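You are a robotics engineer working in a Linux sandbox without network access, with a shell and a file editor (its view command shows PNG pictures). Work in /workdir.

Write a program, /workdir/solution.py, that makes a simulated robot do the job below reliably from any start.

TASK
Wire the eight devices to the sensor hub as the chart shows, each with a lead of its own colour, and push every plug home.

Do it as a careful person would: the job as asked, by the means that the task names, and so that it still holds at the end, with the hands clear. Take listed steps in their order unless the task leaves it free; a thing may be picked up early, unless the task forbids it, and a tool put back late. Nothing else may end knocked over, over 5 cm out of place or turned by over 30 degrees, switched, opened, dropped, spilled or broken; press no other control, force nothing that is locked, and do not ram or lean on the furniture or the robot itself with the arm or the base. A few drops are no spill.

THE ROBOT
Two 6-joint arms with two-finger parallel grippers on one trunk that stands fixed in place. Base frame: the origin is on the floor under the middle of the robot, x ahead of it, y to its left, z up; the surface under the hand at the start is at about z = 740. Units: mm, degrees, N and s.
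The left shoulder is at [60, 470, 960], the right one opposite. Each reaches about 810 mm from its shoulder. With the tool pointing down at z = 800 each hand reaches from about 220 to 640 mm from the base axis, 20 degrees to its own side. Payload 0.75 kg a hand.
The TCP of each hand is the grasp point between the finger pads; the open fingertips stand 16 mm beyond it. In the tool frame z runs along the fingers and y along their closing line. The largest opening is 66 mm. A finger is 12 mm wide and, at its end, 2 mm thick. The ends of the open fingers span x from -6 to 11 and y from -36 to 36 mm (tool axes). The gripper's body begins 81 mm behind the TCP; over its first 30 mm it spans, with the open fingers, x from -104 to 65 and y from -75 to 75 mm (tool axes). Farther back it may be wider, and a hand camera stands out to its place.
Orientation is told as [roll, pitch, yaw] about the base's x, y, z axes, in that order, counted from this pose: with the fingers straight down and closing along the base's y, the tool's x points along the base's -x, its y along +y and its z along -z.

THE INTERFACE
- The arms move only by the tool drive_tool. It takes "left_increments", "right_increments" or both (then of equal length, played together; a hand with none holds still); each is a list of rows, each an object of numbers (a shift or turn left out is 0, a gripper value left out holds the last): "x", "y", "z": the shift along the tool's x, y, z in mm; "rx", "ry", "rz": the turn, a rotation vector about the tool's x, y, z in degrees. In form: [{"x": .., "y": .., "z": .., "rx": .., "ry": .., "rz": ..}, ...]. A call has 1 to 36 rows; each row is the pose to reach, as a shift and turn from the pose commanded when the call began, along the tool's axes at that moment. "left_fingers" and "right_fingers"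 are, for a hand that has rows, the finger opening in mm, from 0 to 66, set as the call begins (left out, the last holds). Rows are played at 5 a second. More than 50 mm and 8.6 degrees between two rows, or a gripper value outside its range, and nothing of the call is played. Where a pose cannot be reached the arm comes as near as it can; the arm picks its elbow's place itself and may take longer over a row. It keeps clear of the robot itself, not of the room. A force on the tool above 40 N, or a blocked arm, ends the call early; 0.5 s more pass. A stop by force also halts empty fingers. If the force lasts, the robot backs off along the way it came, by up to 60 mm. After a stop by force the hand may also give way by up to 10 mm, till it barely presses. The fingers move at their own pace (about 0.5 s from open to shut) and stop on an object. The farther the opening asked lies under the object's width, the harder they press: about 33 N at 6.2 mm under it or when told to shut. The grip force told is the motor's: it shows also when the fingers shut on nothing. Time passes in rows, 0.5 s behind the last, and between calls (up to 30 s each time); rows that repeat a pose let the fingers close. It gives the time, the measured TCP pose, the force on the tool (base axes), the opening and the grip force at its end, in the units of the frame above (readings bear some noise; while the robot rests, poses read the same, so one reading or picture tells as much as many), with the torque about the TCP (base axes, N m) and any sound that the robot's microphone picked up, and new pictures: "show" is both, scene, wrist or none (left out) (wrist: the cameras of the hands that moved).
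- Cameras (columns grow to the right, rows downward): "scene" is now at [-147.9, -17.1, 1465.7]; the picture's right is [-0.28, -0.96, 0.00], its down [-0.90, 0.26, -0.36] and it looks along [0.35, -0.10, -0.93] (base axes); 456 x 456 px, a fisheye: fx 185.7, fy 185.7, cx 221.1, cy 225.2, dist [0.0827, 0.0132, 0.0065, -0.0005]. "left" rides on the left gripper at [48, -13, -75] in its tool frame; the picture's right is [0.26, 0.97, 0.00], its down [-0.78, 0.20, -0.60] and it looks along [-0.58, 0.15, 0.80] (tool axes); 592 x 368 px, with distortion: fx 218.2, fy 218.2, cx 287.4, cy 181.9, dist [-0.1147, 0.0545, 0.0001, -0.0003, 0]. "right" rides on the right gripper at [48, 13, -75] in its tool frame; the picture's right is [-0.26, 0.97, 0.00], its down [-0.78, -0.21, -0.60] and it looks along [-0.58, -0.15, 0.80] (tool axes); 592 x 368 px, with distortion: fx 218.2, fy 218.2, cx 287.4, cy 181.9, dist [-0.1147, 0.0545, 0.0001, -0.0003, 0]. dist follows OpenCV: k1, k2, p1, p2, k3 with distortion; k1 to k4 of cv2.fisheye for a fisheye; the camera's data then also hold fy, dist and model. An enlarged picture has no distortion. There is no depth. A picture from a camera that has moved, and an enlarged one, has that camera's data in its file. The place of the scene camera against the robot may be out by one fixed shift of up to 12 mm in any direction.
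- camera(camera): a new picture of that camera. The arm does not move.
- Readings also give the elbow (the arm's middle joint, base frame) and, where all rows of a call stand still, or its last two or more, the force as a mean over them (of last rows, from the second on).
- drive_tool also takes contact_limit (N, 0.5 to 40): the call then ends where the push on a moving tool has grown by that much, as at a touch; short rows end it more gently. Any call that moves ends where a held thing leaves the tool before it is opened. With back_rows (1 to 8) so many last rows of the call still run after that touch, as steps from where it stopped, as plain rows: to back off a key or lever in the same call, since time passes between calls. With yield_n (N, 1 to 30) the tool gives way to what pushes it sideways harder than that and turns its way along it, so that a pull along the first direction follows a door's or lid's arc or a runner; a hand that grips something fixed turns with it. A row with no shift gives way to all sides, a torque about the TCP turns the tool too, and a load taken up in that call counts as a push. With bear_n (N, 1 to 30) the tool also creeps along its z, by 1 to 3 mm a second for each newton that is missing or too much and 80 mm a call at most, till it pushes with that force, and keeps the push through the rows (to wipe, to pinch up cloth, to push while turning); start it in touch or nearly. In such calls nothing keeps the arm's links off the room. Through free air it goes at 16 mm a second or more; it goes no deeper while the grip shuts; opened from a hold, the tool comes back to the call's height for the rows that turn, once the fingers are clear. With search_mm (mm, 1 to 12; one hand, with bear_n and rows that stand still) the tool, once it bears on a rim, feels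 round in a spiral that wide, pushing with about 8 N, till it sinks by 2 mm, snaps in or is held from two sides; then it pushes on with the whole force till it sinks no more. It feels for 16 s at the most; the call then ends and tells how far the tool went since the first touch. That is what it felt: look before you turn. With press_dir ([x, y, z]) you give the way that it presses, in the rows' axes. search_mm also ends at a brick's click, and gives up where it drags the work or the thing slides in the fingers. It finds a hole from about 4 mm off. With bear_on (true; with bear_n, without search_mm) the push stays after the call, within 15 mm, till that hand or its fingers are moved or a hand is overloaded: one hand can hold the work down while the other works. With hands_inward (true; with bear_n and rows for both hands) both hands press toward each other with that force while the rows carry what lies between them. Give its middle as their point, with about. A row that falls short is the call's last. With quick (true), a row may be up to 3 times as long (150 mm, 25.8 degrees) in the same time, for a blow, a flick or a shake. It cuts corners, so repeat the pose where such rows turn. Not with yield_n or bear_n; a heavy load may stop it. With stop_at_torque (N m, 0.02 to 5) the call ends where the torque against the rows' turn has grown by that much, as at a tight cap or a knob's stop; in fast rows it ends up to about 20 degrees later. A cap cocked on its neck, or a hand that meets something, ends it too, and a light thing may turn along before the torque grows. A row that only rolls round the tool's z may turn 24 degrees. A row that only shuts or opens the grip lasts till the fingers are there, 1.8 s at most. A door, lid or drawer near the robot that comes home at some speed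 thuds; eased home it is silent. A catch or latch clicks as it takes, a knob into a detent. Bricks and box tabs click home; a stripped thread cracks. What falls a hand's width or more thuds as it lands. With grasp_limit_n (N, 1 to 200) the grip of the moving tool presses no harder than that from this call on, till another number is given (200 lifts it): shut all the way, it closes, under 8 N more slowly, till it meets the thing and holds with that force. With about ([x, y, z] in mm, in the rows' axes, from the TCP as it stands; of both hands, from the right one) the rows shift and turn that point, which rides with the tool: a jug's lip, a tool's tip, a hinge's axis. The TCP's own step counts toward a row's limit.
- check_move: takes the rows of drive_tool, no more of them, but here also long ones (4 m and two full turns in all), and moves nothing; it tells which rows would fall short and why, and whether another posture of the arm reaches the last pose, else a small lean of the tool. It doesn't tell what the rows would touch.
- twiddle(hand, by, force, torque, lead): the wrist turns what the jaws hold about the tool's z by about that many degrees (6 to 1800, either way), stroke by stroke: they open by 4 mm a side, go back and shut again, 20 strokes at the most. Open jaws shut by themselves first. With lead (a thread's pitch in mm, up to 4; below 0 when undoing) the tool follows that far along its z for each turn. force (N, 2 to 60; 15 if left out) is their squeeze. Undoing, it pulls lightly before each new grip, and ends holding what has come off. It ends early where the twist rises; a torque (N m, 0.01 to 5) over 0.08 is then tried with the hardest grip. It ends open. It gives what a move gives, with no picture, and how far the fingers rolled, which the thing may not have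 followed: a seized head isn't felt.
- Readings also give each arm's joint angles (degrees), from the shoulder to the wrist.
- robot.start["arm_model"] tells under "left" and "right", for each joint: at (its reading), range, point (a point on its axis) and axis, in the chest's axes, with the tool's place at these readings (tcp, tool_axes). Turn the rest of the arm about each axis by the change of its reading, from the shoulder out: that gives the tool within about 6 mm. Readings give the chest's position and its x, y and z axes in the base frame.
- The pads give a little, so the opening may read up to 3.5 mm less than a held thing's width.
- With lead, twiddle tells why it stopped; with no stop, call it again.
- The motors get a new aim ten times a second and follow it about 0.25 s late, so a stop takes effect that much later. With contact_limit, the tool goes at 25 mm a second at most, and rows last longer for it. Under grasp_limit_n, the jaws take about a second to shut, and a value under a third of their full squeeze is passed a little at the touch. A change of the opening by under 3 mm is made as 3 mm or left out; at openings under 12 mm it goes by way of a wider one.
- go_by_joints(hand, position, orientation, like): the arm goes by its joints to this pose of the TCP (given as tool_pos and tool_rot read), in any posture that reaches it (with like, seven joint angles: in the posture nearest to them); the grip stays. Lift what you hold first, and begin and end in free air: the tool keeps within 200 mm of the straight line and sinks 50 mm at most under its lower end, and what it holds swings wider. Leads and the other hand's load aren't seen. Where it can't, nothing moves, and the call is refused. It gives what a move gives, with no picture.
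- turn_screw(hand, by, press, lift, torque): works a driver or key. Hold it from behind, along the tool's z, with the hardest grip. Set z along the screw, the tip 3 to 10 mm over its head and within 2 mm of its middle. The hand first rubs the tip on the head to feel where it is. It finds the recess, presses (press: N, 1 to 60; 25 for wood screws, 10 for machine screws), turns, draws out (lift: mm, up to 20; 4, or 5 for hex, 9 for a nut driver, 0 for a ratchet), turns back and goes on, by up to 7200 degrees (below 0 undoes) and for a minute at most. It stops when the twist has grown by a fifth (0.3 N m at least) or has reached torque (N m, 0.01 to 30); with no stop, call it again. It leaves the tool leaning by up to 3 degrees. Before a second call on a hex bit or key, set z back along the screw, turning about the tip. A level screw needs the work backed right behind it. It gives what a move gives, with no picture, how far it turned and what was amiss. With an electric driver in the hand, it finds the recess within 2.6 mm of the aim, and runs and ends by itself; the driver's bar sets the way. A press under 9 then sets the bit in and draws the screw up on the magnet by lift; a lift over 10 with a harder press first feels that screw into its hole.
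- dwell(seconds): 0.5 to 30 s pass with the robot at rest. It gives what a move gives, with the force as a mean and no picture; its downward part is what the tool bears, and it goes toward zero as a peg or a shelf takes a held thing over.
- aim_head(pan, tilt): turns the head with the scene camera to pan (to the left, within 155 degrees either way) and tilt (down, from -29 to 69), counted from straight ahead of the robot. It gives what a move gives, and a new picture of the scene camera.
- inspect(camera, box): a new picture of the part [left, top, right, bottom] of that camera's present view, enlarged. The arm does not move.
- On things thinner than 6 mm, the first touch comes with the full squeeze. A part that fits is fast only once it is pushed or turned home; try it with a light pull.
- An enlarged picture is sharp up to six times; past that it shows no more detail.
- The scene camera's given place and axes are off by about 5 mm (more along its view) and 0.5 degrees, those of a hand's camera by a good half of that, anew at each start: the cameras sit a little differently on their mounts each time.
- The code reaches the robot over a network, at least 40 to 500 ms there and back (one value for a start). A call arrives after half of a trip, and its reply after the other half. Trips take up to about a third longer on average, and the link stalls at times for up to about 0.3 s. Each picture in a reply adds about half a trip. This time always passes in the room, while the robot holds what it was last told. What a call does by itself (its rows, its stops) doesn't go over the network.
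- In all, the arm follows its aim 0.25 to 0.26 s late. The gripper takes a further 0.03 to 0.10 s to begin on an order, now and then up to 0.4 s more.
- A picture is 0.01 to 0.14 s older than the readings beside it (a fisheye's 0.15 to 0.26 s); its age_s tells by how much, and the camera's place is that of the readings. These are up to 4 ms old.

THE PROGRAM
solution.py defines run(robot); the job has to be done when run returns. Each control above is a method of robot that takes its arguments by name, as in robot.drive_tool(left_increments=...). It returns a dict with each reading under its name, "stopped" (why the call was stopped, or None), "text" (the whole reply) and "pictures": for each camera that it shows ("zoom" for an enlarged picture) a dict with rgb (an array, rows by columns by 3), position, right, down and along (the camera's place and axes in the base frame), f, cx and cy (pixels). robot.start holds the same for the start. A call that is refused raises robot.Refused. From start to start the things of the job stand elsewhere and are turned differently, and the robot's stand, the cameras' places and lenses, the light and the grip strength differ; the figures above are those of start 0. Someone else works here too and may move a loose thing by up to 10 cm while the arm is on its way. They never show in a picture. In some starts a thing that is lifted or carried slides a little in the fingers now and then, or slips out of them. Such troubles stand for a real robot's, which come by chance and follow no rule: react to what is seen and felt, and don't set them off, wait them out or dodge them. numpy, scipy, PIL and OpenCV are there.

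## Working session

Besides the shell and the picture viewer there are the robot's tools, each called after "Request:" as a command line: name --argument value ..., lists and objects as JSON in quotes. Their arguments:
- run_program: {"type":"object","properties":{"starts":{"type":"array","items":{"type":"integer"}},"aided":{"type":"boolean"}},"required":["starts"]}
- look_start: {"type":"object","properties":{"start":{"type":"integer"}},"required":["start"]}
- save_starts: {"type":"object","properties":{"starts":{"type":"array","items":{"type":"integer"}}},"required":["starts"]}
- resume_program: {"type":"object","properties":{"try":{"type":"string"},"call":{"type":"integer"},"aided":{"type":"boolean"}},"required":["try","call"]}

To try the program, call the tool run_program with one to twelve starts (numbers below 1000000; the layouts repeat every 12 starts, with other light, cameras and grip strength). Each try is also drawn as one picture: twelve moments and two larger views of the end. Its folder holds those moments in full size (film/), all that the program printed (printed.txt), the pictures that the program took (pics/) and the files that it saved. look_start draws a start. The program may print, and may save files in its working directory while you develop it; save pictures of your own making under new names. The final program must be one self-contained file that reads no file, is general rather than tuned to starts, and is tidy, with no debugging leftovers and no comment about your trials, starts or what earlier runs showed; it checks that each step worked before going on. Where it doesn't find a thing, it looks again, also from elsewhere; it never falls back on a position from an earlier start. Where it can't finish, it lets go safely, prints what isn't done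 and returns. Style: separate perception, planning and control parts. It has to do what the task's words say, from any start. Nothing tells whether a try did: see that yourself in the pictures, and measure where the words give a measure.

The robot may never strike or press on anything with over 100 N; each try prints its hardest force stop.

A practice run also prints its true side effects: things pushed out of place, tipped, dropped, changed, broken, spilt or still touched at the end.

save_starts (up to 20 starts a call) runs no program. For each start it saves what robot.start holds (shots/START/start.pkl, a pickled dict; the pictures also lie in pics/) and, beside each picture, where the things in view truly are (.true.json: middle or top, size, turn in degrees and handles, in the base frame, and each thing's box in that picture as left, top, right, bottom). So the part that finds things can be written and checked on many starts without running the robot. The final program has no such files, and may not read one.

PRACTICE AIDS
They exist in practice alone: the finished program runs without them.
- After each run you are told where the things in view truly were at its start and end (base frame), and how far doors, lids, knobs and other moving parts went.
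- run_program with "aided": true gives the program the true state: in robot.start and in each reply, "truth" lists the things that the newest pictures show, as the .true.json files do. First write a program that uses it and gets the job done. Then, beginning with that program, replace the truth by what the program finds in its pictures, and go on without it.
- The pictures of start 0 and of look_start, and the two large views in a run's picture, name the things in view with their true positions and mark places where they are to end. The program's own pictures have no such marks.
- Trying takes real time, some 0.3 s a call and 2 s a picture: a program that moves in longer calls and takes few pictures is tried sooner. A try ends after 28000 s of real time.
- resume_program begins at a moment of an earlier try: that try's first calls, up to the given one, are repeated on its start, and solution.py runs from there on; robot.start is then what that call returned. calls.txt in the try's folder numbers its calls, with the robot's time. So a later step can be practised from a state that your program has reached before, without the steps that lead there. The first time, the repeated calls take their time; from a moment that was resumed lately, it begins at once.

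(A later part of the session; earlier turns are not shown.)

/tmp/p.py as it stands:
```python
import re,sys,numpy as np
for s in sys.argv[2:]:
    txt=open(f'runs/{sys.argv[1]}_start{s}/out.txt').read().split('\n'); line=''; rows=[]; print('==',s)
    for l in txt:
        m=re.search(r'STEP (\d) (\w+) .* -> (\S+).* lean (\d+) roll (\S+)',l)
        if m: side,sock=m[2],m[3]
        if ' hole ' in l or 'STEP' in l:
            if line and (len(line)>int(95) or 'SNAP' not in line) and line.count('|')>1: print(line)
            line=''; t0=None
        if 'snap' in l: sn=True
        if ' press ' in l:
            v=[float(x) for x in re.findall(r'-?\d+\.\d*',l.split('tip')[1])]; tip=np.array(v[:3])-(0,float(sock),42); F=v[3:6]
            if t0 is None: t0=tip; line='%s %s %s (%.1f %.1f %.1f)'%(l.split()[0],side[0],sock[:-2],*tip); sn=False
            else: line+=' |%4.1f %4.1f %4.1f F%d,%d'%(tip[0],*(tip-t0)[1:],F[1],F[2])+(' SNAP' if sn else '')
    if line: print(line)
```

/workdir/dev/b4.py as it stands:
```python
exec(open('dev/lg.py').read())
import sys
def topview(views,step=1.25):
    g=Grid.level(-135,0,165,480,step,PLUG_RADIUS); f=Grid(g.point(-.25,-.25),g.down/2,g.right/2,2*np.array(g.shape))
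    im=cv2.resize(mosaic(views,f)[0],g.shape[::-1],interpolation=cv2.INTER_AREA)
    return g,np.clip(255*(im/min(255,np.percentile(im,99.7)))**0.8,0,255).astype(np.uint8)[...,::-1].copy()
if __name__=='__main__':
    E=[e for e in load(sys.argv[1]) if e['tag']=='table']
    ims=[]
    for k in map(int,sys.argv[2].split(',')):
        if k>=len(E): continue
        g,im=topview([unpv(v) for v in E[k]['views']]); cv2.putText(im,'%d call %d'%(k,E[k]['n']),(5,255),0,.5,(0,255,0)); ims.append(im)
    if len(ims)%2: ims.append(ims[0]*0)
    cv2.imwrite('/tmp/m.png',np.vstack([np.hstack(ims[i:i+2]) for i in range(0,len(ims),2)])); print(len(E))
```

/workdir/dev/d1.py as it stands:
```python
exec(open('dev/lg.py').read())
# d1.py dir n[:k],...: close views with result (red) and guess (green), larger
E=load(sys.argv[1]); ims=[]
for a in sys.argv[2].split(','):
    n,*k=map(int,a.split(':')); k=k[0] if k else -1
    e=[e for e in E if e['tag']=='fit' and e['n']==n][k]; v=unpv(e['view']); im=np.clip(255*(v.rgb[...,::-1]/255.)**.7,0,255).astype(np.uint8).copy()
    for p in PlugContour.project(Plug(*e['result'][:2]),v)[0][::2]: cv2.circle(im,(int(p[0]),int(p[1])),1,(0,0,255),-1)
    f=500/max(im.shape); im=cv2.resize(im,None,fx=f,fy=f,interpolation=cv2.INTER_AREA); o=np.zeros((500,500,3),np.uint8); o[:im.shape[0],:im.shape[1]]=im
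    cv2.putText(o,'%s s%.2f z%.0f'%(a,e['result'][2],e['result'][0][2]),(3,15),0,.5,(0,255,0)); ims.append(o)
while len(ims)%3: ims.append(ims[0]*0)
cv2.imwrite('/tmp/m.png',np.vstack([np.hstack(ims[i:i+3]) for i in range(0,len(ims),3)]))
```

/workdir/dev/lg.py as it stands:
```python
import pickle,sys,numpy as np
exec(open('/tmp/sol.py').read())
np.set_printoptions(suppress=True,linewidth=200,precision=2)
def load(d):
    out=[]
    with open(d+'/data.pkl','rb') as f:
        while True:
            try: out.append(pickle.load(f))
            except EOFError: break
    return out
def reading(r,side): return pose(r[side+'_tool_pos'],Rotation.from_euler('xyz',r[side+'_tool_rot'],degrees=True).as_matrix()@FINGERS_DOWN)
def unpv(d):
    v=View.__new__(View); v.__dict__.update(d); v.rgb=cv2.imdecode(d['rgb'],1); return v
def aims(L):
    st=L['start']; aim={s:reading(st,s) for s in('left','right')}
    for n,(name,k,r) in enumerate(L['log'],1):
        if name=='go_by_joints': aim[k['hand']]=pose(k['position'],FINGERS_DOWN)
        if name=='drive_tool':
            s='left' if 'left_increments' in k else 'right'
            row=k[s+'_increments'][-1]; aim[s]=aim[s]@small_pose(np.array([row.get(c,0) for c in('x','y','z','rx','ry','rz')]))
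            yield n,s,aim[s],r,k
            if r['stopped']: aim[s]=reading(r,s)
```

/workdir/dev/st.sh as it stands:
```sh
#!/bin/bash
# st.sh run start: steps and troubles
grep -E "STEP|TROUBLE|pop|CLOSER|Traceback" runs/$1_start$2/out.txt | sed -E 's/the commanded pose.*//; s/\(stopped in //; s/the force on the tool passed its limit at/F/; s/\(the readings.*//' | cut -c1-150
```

View /tmp/m.png

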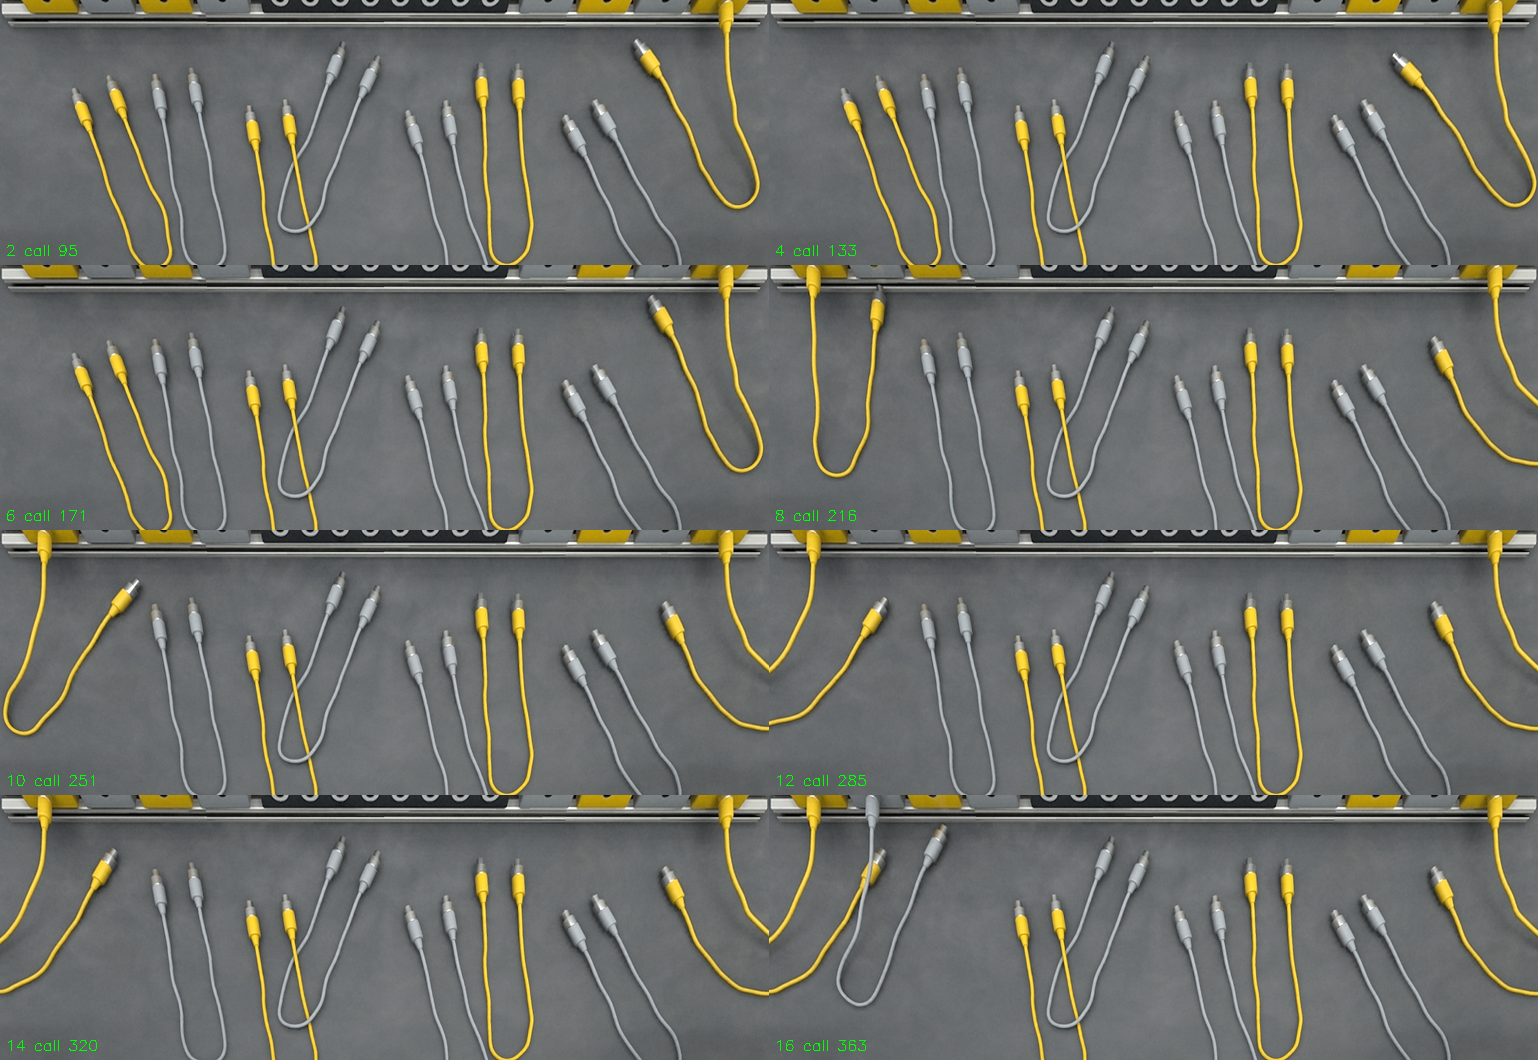

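```bash
cd /workdir; for s in 34 35 37 38 39 40; do echo == $s; bash dev/st.sh 019 $s | sed 's/ s1.00//; s/hazard/hz/; s/STEP //' | grep -B1 -E "TROUBLE|pop|LODGED" | grep -v '^--' | cut -c1-130; done
```

```text
== 34
382 612s 3 left (-63,172,7 h-41 s0.87) -> (-110,228,7 h-32) spot 0 lean 18 roll 0/0 hz 0.0 cost 0.1 
384 621s TROUBLE a plug is not where it was seen
646 1040s 3 left (-87,212,7 h1 s0.62) -> (-90,228,7 h-22) spot -71 lean 18 roll 0/0 hz 0.0 cost 3.0 
656 1067s    ! ['heard: pop'] None
682 1106s 4 left (-42,136,7 h-8 s0.52) -> (-90,196,7 h-15) spot 0 lean 18 roll 8/0 hz 1.9 cost 3.9 
684 1116s TROUBLE a plug is not where it was seen
696 1137s 4 left (-40,134,7 h-10 s0.49) -> (-90,196,7 h-9) spot 11 lean 18 roll 8/0 hz 0.0 cost 3.1 
706 1158s TROUBLE the left arm was stopped row 5 (left hand): F 40 N 
708 1161s TROUBLE the left arm was stopped row 3 (left hand): F 40 N 
726 1196s 4 left (-46,148,7 h-1 s0.46) -> 195.0 spot 0 lean 28 roll -8/0 hz 1.6 cost 3.6 
728 1206s TROUBLE a plug is not where it was seen
748 1240s 3 left (-93,146,7 h-40 s0.53) -> (-90,228,7 h-25) spot -171 lean 10 roll 0/0 hz 0.0 cost 4.4 
756 1263s TROUBLE the fingers missed a plug
763 1270s 3 left (-93,146,7 h-40 s0.54) -> (-90,228,7 h-24) spot -171 lean 10 roll 0/0 hz 0.0 cost 4.4 
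772 1288s TROUBLE the fingers missed a plug
== 35
154 251s 1 left (-30,340,7 h-20 s0.74) -> (-90,428,7 h12) spot -90 lean 18 roll -8/0 hz 4.1 cost 9.2 
162 272s TROUBLE the fingers missed a plug
169 279s 1 left (-28,410,7 h19 s0.84) -> 405.0 spot 0 lean 36 roll 0/-29 hz 0.0 cost 19.6 
178 298s TROUBLE the left arm cannot reach a pose
241 401s 1 left (-44,352,7 h-29 s0.70) -> 405.0 spot 0 lean 32 roll -8/0 hz 1.5 cost 7.4 
243 409s TROUBLE a plug is not where it was seen
315 525s 7 right (-34,-282,7 h30 s0.85) -> (-90,-300,7 h30) spot -55 lean 10 roll 0/0 hz 0.0 cost 2.5 
323 543s TROUBLE the fingers missed a plug
553 931s 6 right (-94,-158,7 h-20 s0.90) -> -265.0 spot 0 lean 25 roll 0/0 hz 0.0 cost 0.0 
566 956s TROUBLE a plug has shifted in the fingers
657 1113s 6 right (-60,-194,7 h-9 s0.85) -> (-190,-228,7 h-26) spot 0 lean 26 roll 0/0 hz 0.0 cost 0.8 
659 1123s TROUBLE a plug is not where it was seen
== 37
647 982s 7 right (-32,-235,7 h40 s0.68) -> (-90,-300,7 h5) spot -90 lean 10 roll 0/0 hz 0.0 cost 3.2 
655 997s TROUBLE the fingers missed a plug
== 38
516 885s 6 right (-33,-241,7 h32 s0.79) -> (-90,-228,7 h25) spot -167 lean 10 roll 0/0 hz 0.0 cost 4.3 
526 908s    ! ['heard: pop'] None
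560 963s 6 right (-27,-220,7 h31 s0.77) -> (-80,-228,7 h14) spot -164 lean 26 roll 0/0 hz 0.0 cost 5.1 
570 986s    ! ['heard: pop'] None
578 997s 6 right (-63,-246,7 h-9 s0.83) -> -265.0 spot 0 lean 25 roll 0/0 hz 0.0 cost 0.0 
583 1011s TROUBLE the fingers landed on something
619 1065s 6 right (-154,-342,7 h-117 s0.77) -> (-80,-232,7 h-20) spot 11 lean 18 roll 0/0 hz 0.1 cost 1.4 
628 1087s TROUBLE the right arm was stopped row 6 (right hand): the held thing left the tool; 
734 1270s 2 left (-40,305,7 h50 s0.77) -> 18.0 spot 0 lean 25 roll -8/-29 hz 3.3 cost 6.9 
740 1286s TROUBLE the fingers landed on something
== 39
209 335s 3 left (-69,203,7 h-20 s0.87) -> 265.0 spot 0 lean 25 roll 0/0 hz 0.0 cost 0.0 
222 360s TROUBLE a plug has shifted in the fingers
369 602s 6 right (-122,-133,7 h68 s0.74) -> (-90,-264,7 h35) spot 0 lean 10 roll 0/0 hz 4.0 cost 4.0 
380 625s TROUBLE the right arm was stopped row 6 (right hand): the held thing left the tool; 
388 633s 6 right (-90,-145,7 h51 s0.85) -> -265.0 spot 0 lean 25 roll 0/0 hz 0.0 cost 0.1 
400 658s TROUBLE a plug has shifted in the fingers
473 777s 6 right (-225,-193,7 h122 s0.69) -> (-120,-228,7 h35) spot 0 lean 10 roll 0/0 hz 0.0 cost 0.0 
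475 788s TROUBLE a plug is not where it was seen
702 1159s 2 left (-34,294,7 h-1 s0.60) -> 18.0 spot 0 lean 36 roll 0/-29 hz 0.0 cost 3.7 
704 1168s TROUBLE a plug is not where it was seen
711 1176s 2 left (-34,294,7 h-1 s0.51) -> 18.0 spot 0 lean 36 roll 0/-29 hz 2.0 cost 5.7 
758 1249s TROUBLE a plug does not go into its socket
805 1326s 2 left (-86,329,7 h18 s0.66) -> 18.0 spot 0 lean 32 roll 0/-29 hz 0.3 cost 2.9 
816 1351s    ! ['heard: pop'] None
848 1401s 2 left (-82,-90,7 h40 s0.54) -> (-130,336,7 h35) spot -109 lean 34 roll 0/0 hz 0.0 cost 5.4 
859 1423s    ! ['heard: pop'] stopped in row 8 (left hand): F 40 N 
859 1423s TROUBLE the left arm was stopped row 8 (left hand): F 40 N 
869 1437s 2 left (-75,-85,7 h40 s0.56) -> (-120,336,7 h35) spot -72 lean 34 roll 8/0 hz 0.0 cost 9.1 
881 1463s    ! ['heard: pop'] stopped in row 13 (left hand): F 40 N 
881 1463s TROUBLE the left arm was stopped row 13 (left hand): F 40 N 
910 1514s 5 right (-88,-115,7 h51 s0.79) -> (-110,-220,7 h-28) spot -22 lean 10 roll 0/0 hz 3.0 cost 4.6 
915 1527s TROUBLE the fingers landed on something
== 40
577 890s 7 right (-42,-318,7 h-20 s0.86) -> -54.0 spot 0 lean 32 roll -8/8 hz 0.0 cost 2.9 
587 907s TROUBLE the fingers missed a plug
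657 1012s 2 left (-33,294,7 h-2 s0.65) -> 18.0 spot 0 lean 36 roll 0/-23 hz 0.0 cost 3.5 
668 1035s TROUBLE a plug has shifted in the fingers
687 1073s 2 left (-70,292,7 h-1 s0.49) -> 18.0 spot 0 lean 28 roll 0/-29 hz 0.0 cost 1.9 
689 1084s TROUBLE a plug is not where it was seen
```

```bash
cd /workdir; python /tmp/p.py 019 34 35 36 37 38 39 40 41 | cut -c1-230 | awk 'length($0)>118 || /==/ || !/SNAP/'
```

```text
== 34
== 35
284 r -335 (4.9 0.1 0.6) | 6.7 -0.1 -0.2 F-2,-1 | 7.7  0.2  0.1 F0,0 | 8.4 -0.1 -0.0 F0,0 |10.3  0.1  0.3 F0,-2 |12.4  0.1  0.6 F-2,-1 SNAP
== 36
579 r -265 (4.8 0.6 1.0) | 6.3 -0.1  0.1 F0,0 | 7.0 -0.0  0.1 F0,-1 | 8.0  0.1  0.1 F0,0 | 8.3  0.1  0.2 F1,0 | 9.5 -0.0  0.5 F0,-1 |12.6  0.2  1.3 F5,1 SNAP
== 37
== 38
797 l 18 (4.3 1.2 0.0) | 6.1  0.4  0.6 F1,0 | 6.8  0.5  0.3 F7,1 | 7.5  0.1  0.6 F9,3 | 7.9 -0.1  0.7 F13,3 | 8.1 -0.2  0.6 F5,3 |12.1  0.2  1.3 F0,-2 SNAP
== 39
662 l -18 (4.3 0.3 -0.1) | 6.7  1.0  0.5 F6,2 | 6.7  0.8  0.8 F10,1 | 7.1  0.7  0.8 F4,1 | 8.4  0.7  0.8 F19,1 | 8.4  0.6  0.9 F18,2 |12.4  1.4  1.5 F0,0 SNAP
== 40
== 41
511 r -195 (5.8 0.4 0.2) | 8.2 -0.2  0.5 F-4,1 | 9.1 -0.4  0.4 F-6,1 | 9.4 -0.3  0.3 F-1,3 |10.9 -0.1  0.1 F-3,0 |13.5 -0.1  0.2 F-4,1 SNAP
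```

```bash
cd /workdir; for a in 35:553:566 39:209:222 39:388:400 40:657:668 39:711:758; do IFS=: read s a b <<<$a; echo == $s; awk -v a=$a -v b=$b '$1>=a && $1<=b' runs/019_start$s/out.txt | grep -E "fit|hole|width|press 9" | cut -c1-130; done; python dev/d1.py runs/019_start35 566,659,243; cp /tmp/m.png /tmp/m1.png; python dev/d1.py runs/019_start39 222,400,723; python -c "
import cv2,numpy as np; cv2.imwrite('/tmp/m.png',np.vstack([cv2.imread('/tmp/m1.png')[:400],cv2.imread('/tmp/m.png')[:400]]))"
```

```text
== 35
555 940s   fit [1.39 0.22 0.42] [ 0.1   0.27 -0.13] z 7.9 score 0.77
564 953s   width 13.4
566 956s   fit [-1.57  0.68 -1.14] [-0.03 -0.43  1.82] z 41.2 score 0.56
566 956s   fit [0.58 0.25 1.82] [-1.06 -0.19 11.01] z 44.2 score 0.61
566 956s   hole [0.98 1.32] tip [-16.01   1.44   7.45]
== 39
211 344s   fit [ 0.61  0.72 -0.42] [0.04 0.11 0.04] z 7.0 score 0.79
220 357s   width 13.3
222 360s   fit [1.58 0.19 1.53] [-0.06 -0.82  2.54] z 44.4 score 0.56
222 360s   fit [ 0.24 -0.07 -3.66] [-2.92  0.03 17.98] z 39.2 score 0.65
222 360s   hole [0.62 0.51] tip [-18.04  -0.16   5.91]
== 39
390 643s   fit [-3.09  2.09  0.2 ] [-1.94  1.48  0.19] z 7.6 score 0.74
398 654s   width 13.3
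400 658s   fit [-1.6   1.09 -0.14] [-0.05 -1.38  1.97] z 42.4 score 0.49
400 658s   fit [ 0.09  0.29 -0.94] [-2.18 -0.52 15.61] z 41.6 score 0.70
400 658s   hole [0.42 0.85] tip [-16.7    1.29   7.07]
== 40
659 1021s   fit [ 3.94 -1.96  1.  ] [-0.28 -3.5  -2.92] z 8.4 score 0.57
659 1021s   fit [ 2.42 -2.02  1.97] [-0.31 -3.43 -3.49] z 9.4 score 0.58
666 1031s   width 13.1
668 1035s   fit [-0.51  0.23 -0.46] [-0.08  2.11  2.21] z 39.6 score 0.58
668 1035s   fit [3.96 0.33 0.3 ] [-0.36  3.7   5.37] z 40.4 score 0.77
668 1035s   hole [0.55 0.32] tip [-12.87   1.76   0.9 ]
== 39
713 1184s   fit [ 4.2  -1.79  0.72] [-0.41 -5.13 -2.57] z 8.2 score 0.60
713 1184s   fit [ 2.65 -1.16 -0.23] [ -1.27  -2.85 -11.29] z 7.2 score 0.58
722 1197s   width 13.3
724 1202s   fit [-1.32 -0.26 -0.63] [-0.07 -1.48 -2.44] z 38.1 score 0.62
724 1202s   fit [-4.54  0.54 -0.15] [-0.75 -4.53 -8.11] z 38.6 score 0.71
724 1202s   hole [-3.59  3.44] tip [-19.93   1.4   -7.27]
728 1209s     press 9 tip [-7.01  6.09 41.  ] F [-21.8   9.6   6. ] lead 71
731 1212s   fit [-1.2   0.44 -0.48] [-0.   -0.05  0.33] z 43.5 score 0.69
731 1212s   fit [-4.33 -0.33 -0.33] [-0.   -1.03 -0.06] z 43.6 score 0.71
731 1212s   hole None tip [-9.14  1.83  1.64]
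735 1218s     press 9 tip [-6.23  9.28 36.99] F [-22.9  13.2   5.7] lead 70
738 1221s   fit [-0.07  0.3  -0.  ] [-0.01  0.52  0.9 ] z 40.2 score 0.65
738 1221s   fit [-7.6  -0.31 -0.16] [-0.26 -3.11 -4.74] z 40.1 score 0.63
738 1221s   hole None tip [-9.83  4.14 -1.3 ]
742 1228s     press 9 tip [-3.49 10.79 36.17] F [-21.5  12.3   3.8] lead 65
745 1230s   fit [0.15 0.3  0.42] [-0.    0.45  0.15] z 41.0 score 0.63
745 1230s   fit [8.07 0.22 0.21] [-0.01  0.97 -0.3 ] z 40.8 score 0.65
745 1230s   hole None tip [-12.5    1.88  -0.93]
749 1237s     press 9 tip [-1.83 12.71 38.64] F [-20.    9.6   6.1] lead 60
752 1240s   fit [ 1.16 -0.41  0.51] [-0.05 -1.55 -2.01] z 40.4 score 0.65
752 1240s   fit [ 5.46 -0.05  0.35] [-0.    0.52 -0.45] z 40.2 score 0.61
752 1240s   hole [ 2.93 -0.31] tip [-10.26   0.5   -2.49]
756 1246s     press 9 tip [ 2.08 18.94 39.77] F [-16.9   8.1   5.1] lead 51Traceback (most recent call last):
  File "/workdir/dev/d1.py", line 6, in <module>
    e=[e for e in E if e['tag']=='fit' and e['n']==n][k]; v=unpv(e['view']); im=np.clip(255*(v.rgb[...,::-1]/255.)**.7,0,255).astype(np.uint8).copy()
      ~~~~~~~~~~~~~~~~~~~~~~~~~~~~~~~~~~~~~~~~~~~~~~~^^^
IndexError: list index out of range
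```

View /tmp/m.png

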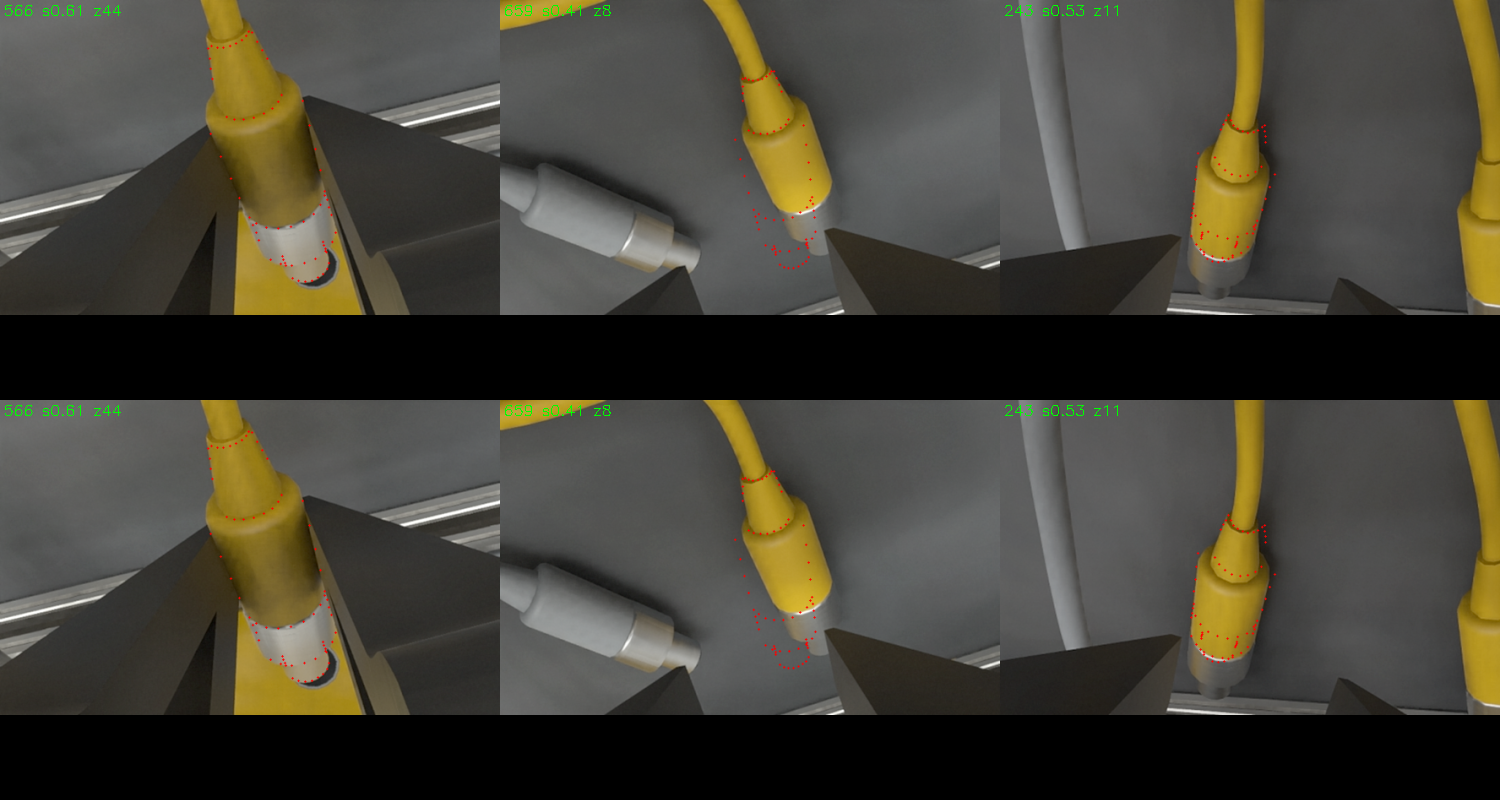

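```bash
cd /workdir; awk '$1>=721 && $1<=735' runs/019_start39/out.txt | grep -E "move|press" | cut -c1-150; python - <<'E'
exec(open('dev/lg.py').read())
L=[e for e in load('runs/019_start39') if e['tag']=='log'][0]['log']
for n in (723,725,727,728): print(n,L[n-1][2]['text'][:900].replace('\n',' | '),'\n')
E
python dev/b4.py runs/019_start39 30,31,32,33
```

```text
722 1197s     move [-92.7  297.94  89.37] miss [-4.03  0.66 -1.6 ] F [ 8.1 -5.6 -7.7] trim [ 0.08  0.07 -0.8 ] j4 18
723 1202s     move [-54.28  22.28  49.73] miss [-0.96 -2.3   2.88] F [-7.5 10.9  5.1] trim [ 0.2  -0.06 -0.88] j4 25
725 1204s     move [-44.07  17.01  52.65] miss [2.36 1.63 1.53] F [-5.2 11.8  6.5] trim [ 0.03 -0.17 -0.86] j4 34
726 1205s     move [-40.07  17.01  52.65] miss [2.65 2.92 0.57] F [-9.9 13.2  6. ] trim [-0.2  -0.29 -0.71] j4 33
727 1206s     move [-37.57  17.01  52.65] miss [5.19 3.33 0.82] F [-11.8  13.4   5.8] trim [-0.58 -0.27 -0.84] j4 34
728 1209s     press 9 tip [-7.01  6.09 41.  ] F [-21.8   9.6   6. ] lead 71
730 1212s     move [-50.07  17.01  52.65] miss [-7.05 -5.    1.63] F [-1.9  4.6  0.7] trim [-0.05 -0.49 -0.63] j4 34
732 1213s     move [-42.84  20.69  49.42] miss [-0.92 -1.34 -0.96] F [-6.8 10.7  3.8] trim [ 0.04 -0.35 -0.78] j4 34
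733 1215s     move [-38.84  20.69  49.42] miss [ 2.92  0.94 -0.57] F [-11.6  12.6   5.6] trim [-0.14 -0.15 -1.06] j4 33
734 1216s     move [-36.34  20.69  49.42] miss [5.45 3.89 0.48] F [-13.5  14.    5.5] trim [-0.55 -0.13 -1.16] j4 33
735 1218s     press 9 tip [-6.23  9.28 36.99] F [-22.9  13.2   5.7] lead 70
723 clock: 1201.8 | left_tool_pos: [477.9, -24.0, 789.3] | left_tool_rot: [-36.9, -44.3, 20.4] | left_ft_force: [-7.5, 10.9, 5.1] | left_mean force: [-7.56, 10.5, 5.0] | left_moment: [-0.01, -0.04, 0.08] | left_gripper_width: 13.3 | left_grasp_force: 33.0 | left_joint angles: [57.2, 51.8, 0.0, 78.8, -93.2, 24.6, 143.7] | left_elbow: [207.8, 241.0, 1099.0] | right_tool_pos: [197.9, -465.9, 998.0] | right_tool_rot: [0.0, 0.6, 0.0] | right_ft_force: [1.2, 1.3, 0.8] | right_mean force: [0.97, 0.93, -0.1] | right_moment: [-0.05, -0.04, -0.07] | right_gripper_width: 22.4 | right_grasp_force: 0.0 | right_joint angles: [1.7, -42.5, 0.0, 137.1, 0.0, 86.1, 1.7] | right_elbow: [-98.9, -475.0, 1221.0] | left joints allow a turn about the tool's z of: [320.0, -30.0] | chest position: [0.1, 0.0, 960.1] | chest axes: [[1.0, 0.0, 0.0], [0.0, 1.0, 0.0], [0.0, 0.0, 1.0]] | head pan, tilt: [0.0, 50.0] 

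725 clock: 1204.0 | left_tool_pos: [484.2, -35.5, 795.0] | left_tool_rot: [-43.1, -51.4, 28.5] | left_ft_force: [-5.2, 11.8, 6.5] | left_moment: [0.01, 0.08, -0.08] | left_gripper_width: 13.3 | left_grasp_force: 32.6 | left_joint angles: [59.5, 55.7, 0.0, 74.5, -100.9, 33.8, 151.2] | left_elbow: [203.1, 227.0, 1080.0] | right_tool_pos: [197.8, -465.9, 998.0] | right_tool_rot: [0.0, 0.6, 0.0] | right_ft_force: [1.4, 0.9, 0.7] | right_moment: [-0.04, 0.01, -0.11] | right_gripper_width: 22.4 | right_grasp_force: 0.1 | right_joint angles: [1.7, -42.5, 0.0, 137.1, 0.0, 86.1, 1.7] | right_elbow: [-98.9, -475.0, 1221.0] | left joints allow a turn about the tool's z of: [320.0, -20.0] | chest position: [0.1, 0.0, 960.1] | chest axes: [[1.0, 0.0, 0.0], [0.0, 1.0, 0.0], [0.0, 0.0, 1.0]] | head pan, tilt: [0.0, 50.0] 

727 clock: 1206.2 | left_tool_pos: [488.0, -37.1, 795.8] | left_tool_rot: [-43.1, -51.3, 28.7] | left_ft_force: [-11.8, 13.4, 5.8] | left_moment: [-0.04, 0.05, -0.05] | left_gripper_width: 13.3 | left_grasp_force: 33.0 | left_joint angles: [59.3, 56.2, 0.0, 73.2, -99.6, 33.6, 149.7] | left_elbow: [204.0, 226.9, 1077.1] | right_tool_pos: [197.8, -466.0, 998.0] | right_tool_rot: [0.0, 0.6, 0.0] | right_ft_force: [0.4, 1.4, 0.6] | right_moment: [0.03, 0.0, -0.01] | right_gripper_width: 22.4 | right_grasp_force: 0.1 | right_joint angles: [1.7, -42.5, 0.0, 137.1, 0.0, 86.1, 1.7] | right_elbow: [-98.9, -475.0, 1221.0] | left joints allow a turn about the tool's z of: [320.0, -20.0] | chest position: [0.0, 0.0, 960.1] | chest axes: [[1.0, 0.0, 0.0001], [0.0, 1.0, 0.0], [-0.0001, 0.0, 1.0]] | head pan, tilt: [0.0, 50.0] 

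728 clock: 1208.6 | left_tool_pos: [488.6, -41.2, 792.3] | left_tool_rot: [-42.5, -51.5, 27.3] | left_ft_force: [-21.8, 9.6, 6.0] | left_moment: [0.03, -0.04, 0.3] | left_gripper_width: 13.3 | left_grasp_force: 32.6 | left_joint angles: [59.2, 57.0, 0.0, 72.0, -99.4, 32.8, 148.6] | left_elbow: [205.0, 226.0, 1073.2] | right_tool_pos: [197.8, -466.0, 998.0] | right_tool_rot: [0.0, 0.6, 0.0] | right_ft_force: [0.8, 0.6, 0.2] | right_moment: [-0.01, 0.02, -0.05] | right_gripper_width: 22.4 | right_grasp_force: 0.0 | right_joint angles: [1.7, -42.5, 0.0, 137.1, 0.0, 86.1, 1.7] | right_elbow: [-98.9, -475.0, 1221.0] | left joints allow a turn about the tool's z of: [320.0, -20.0] | chest position: [-0.2, 0.0, 960.1] | chest axes: [[1.0, 0.0, 0.0003], [0.0, 1.0, 0.0], [-0.0003, 0.0, 1.0]] | head pan, tilt: [0.0, 50.0] 

41
```

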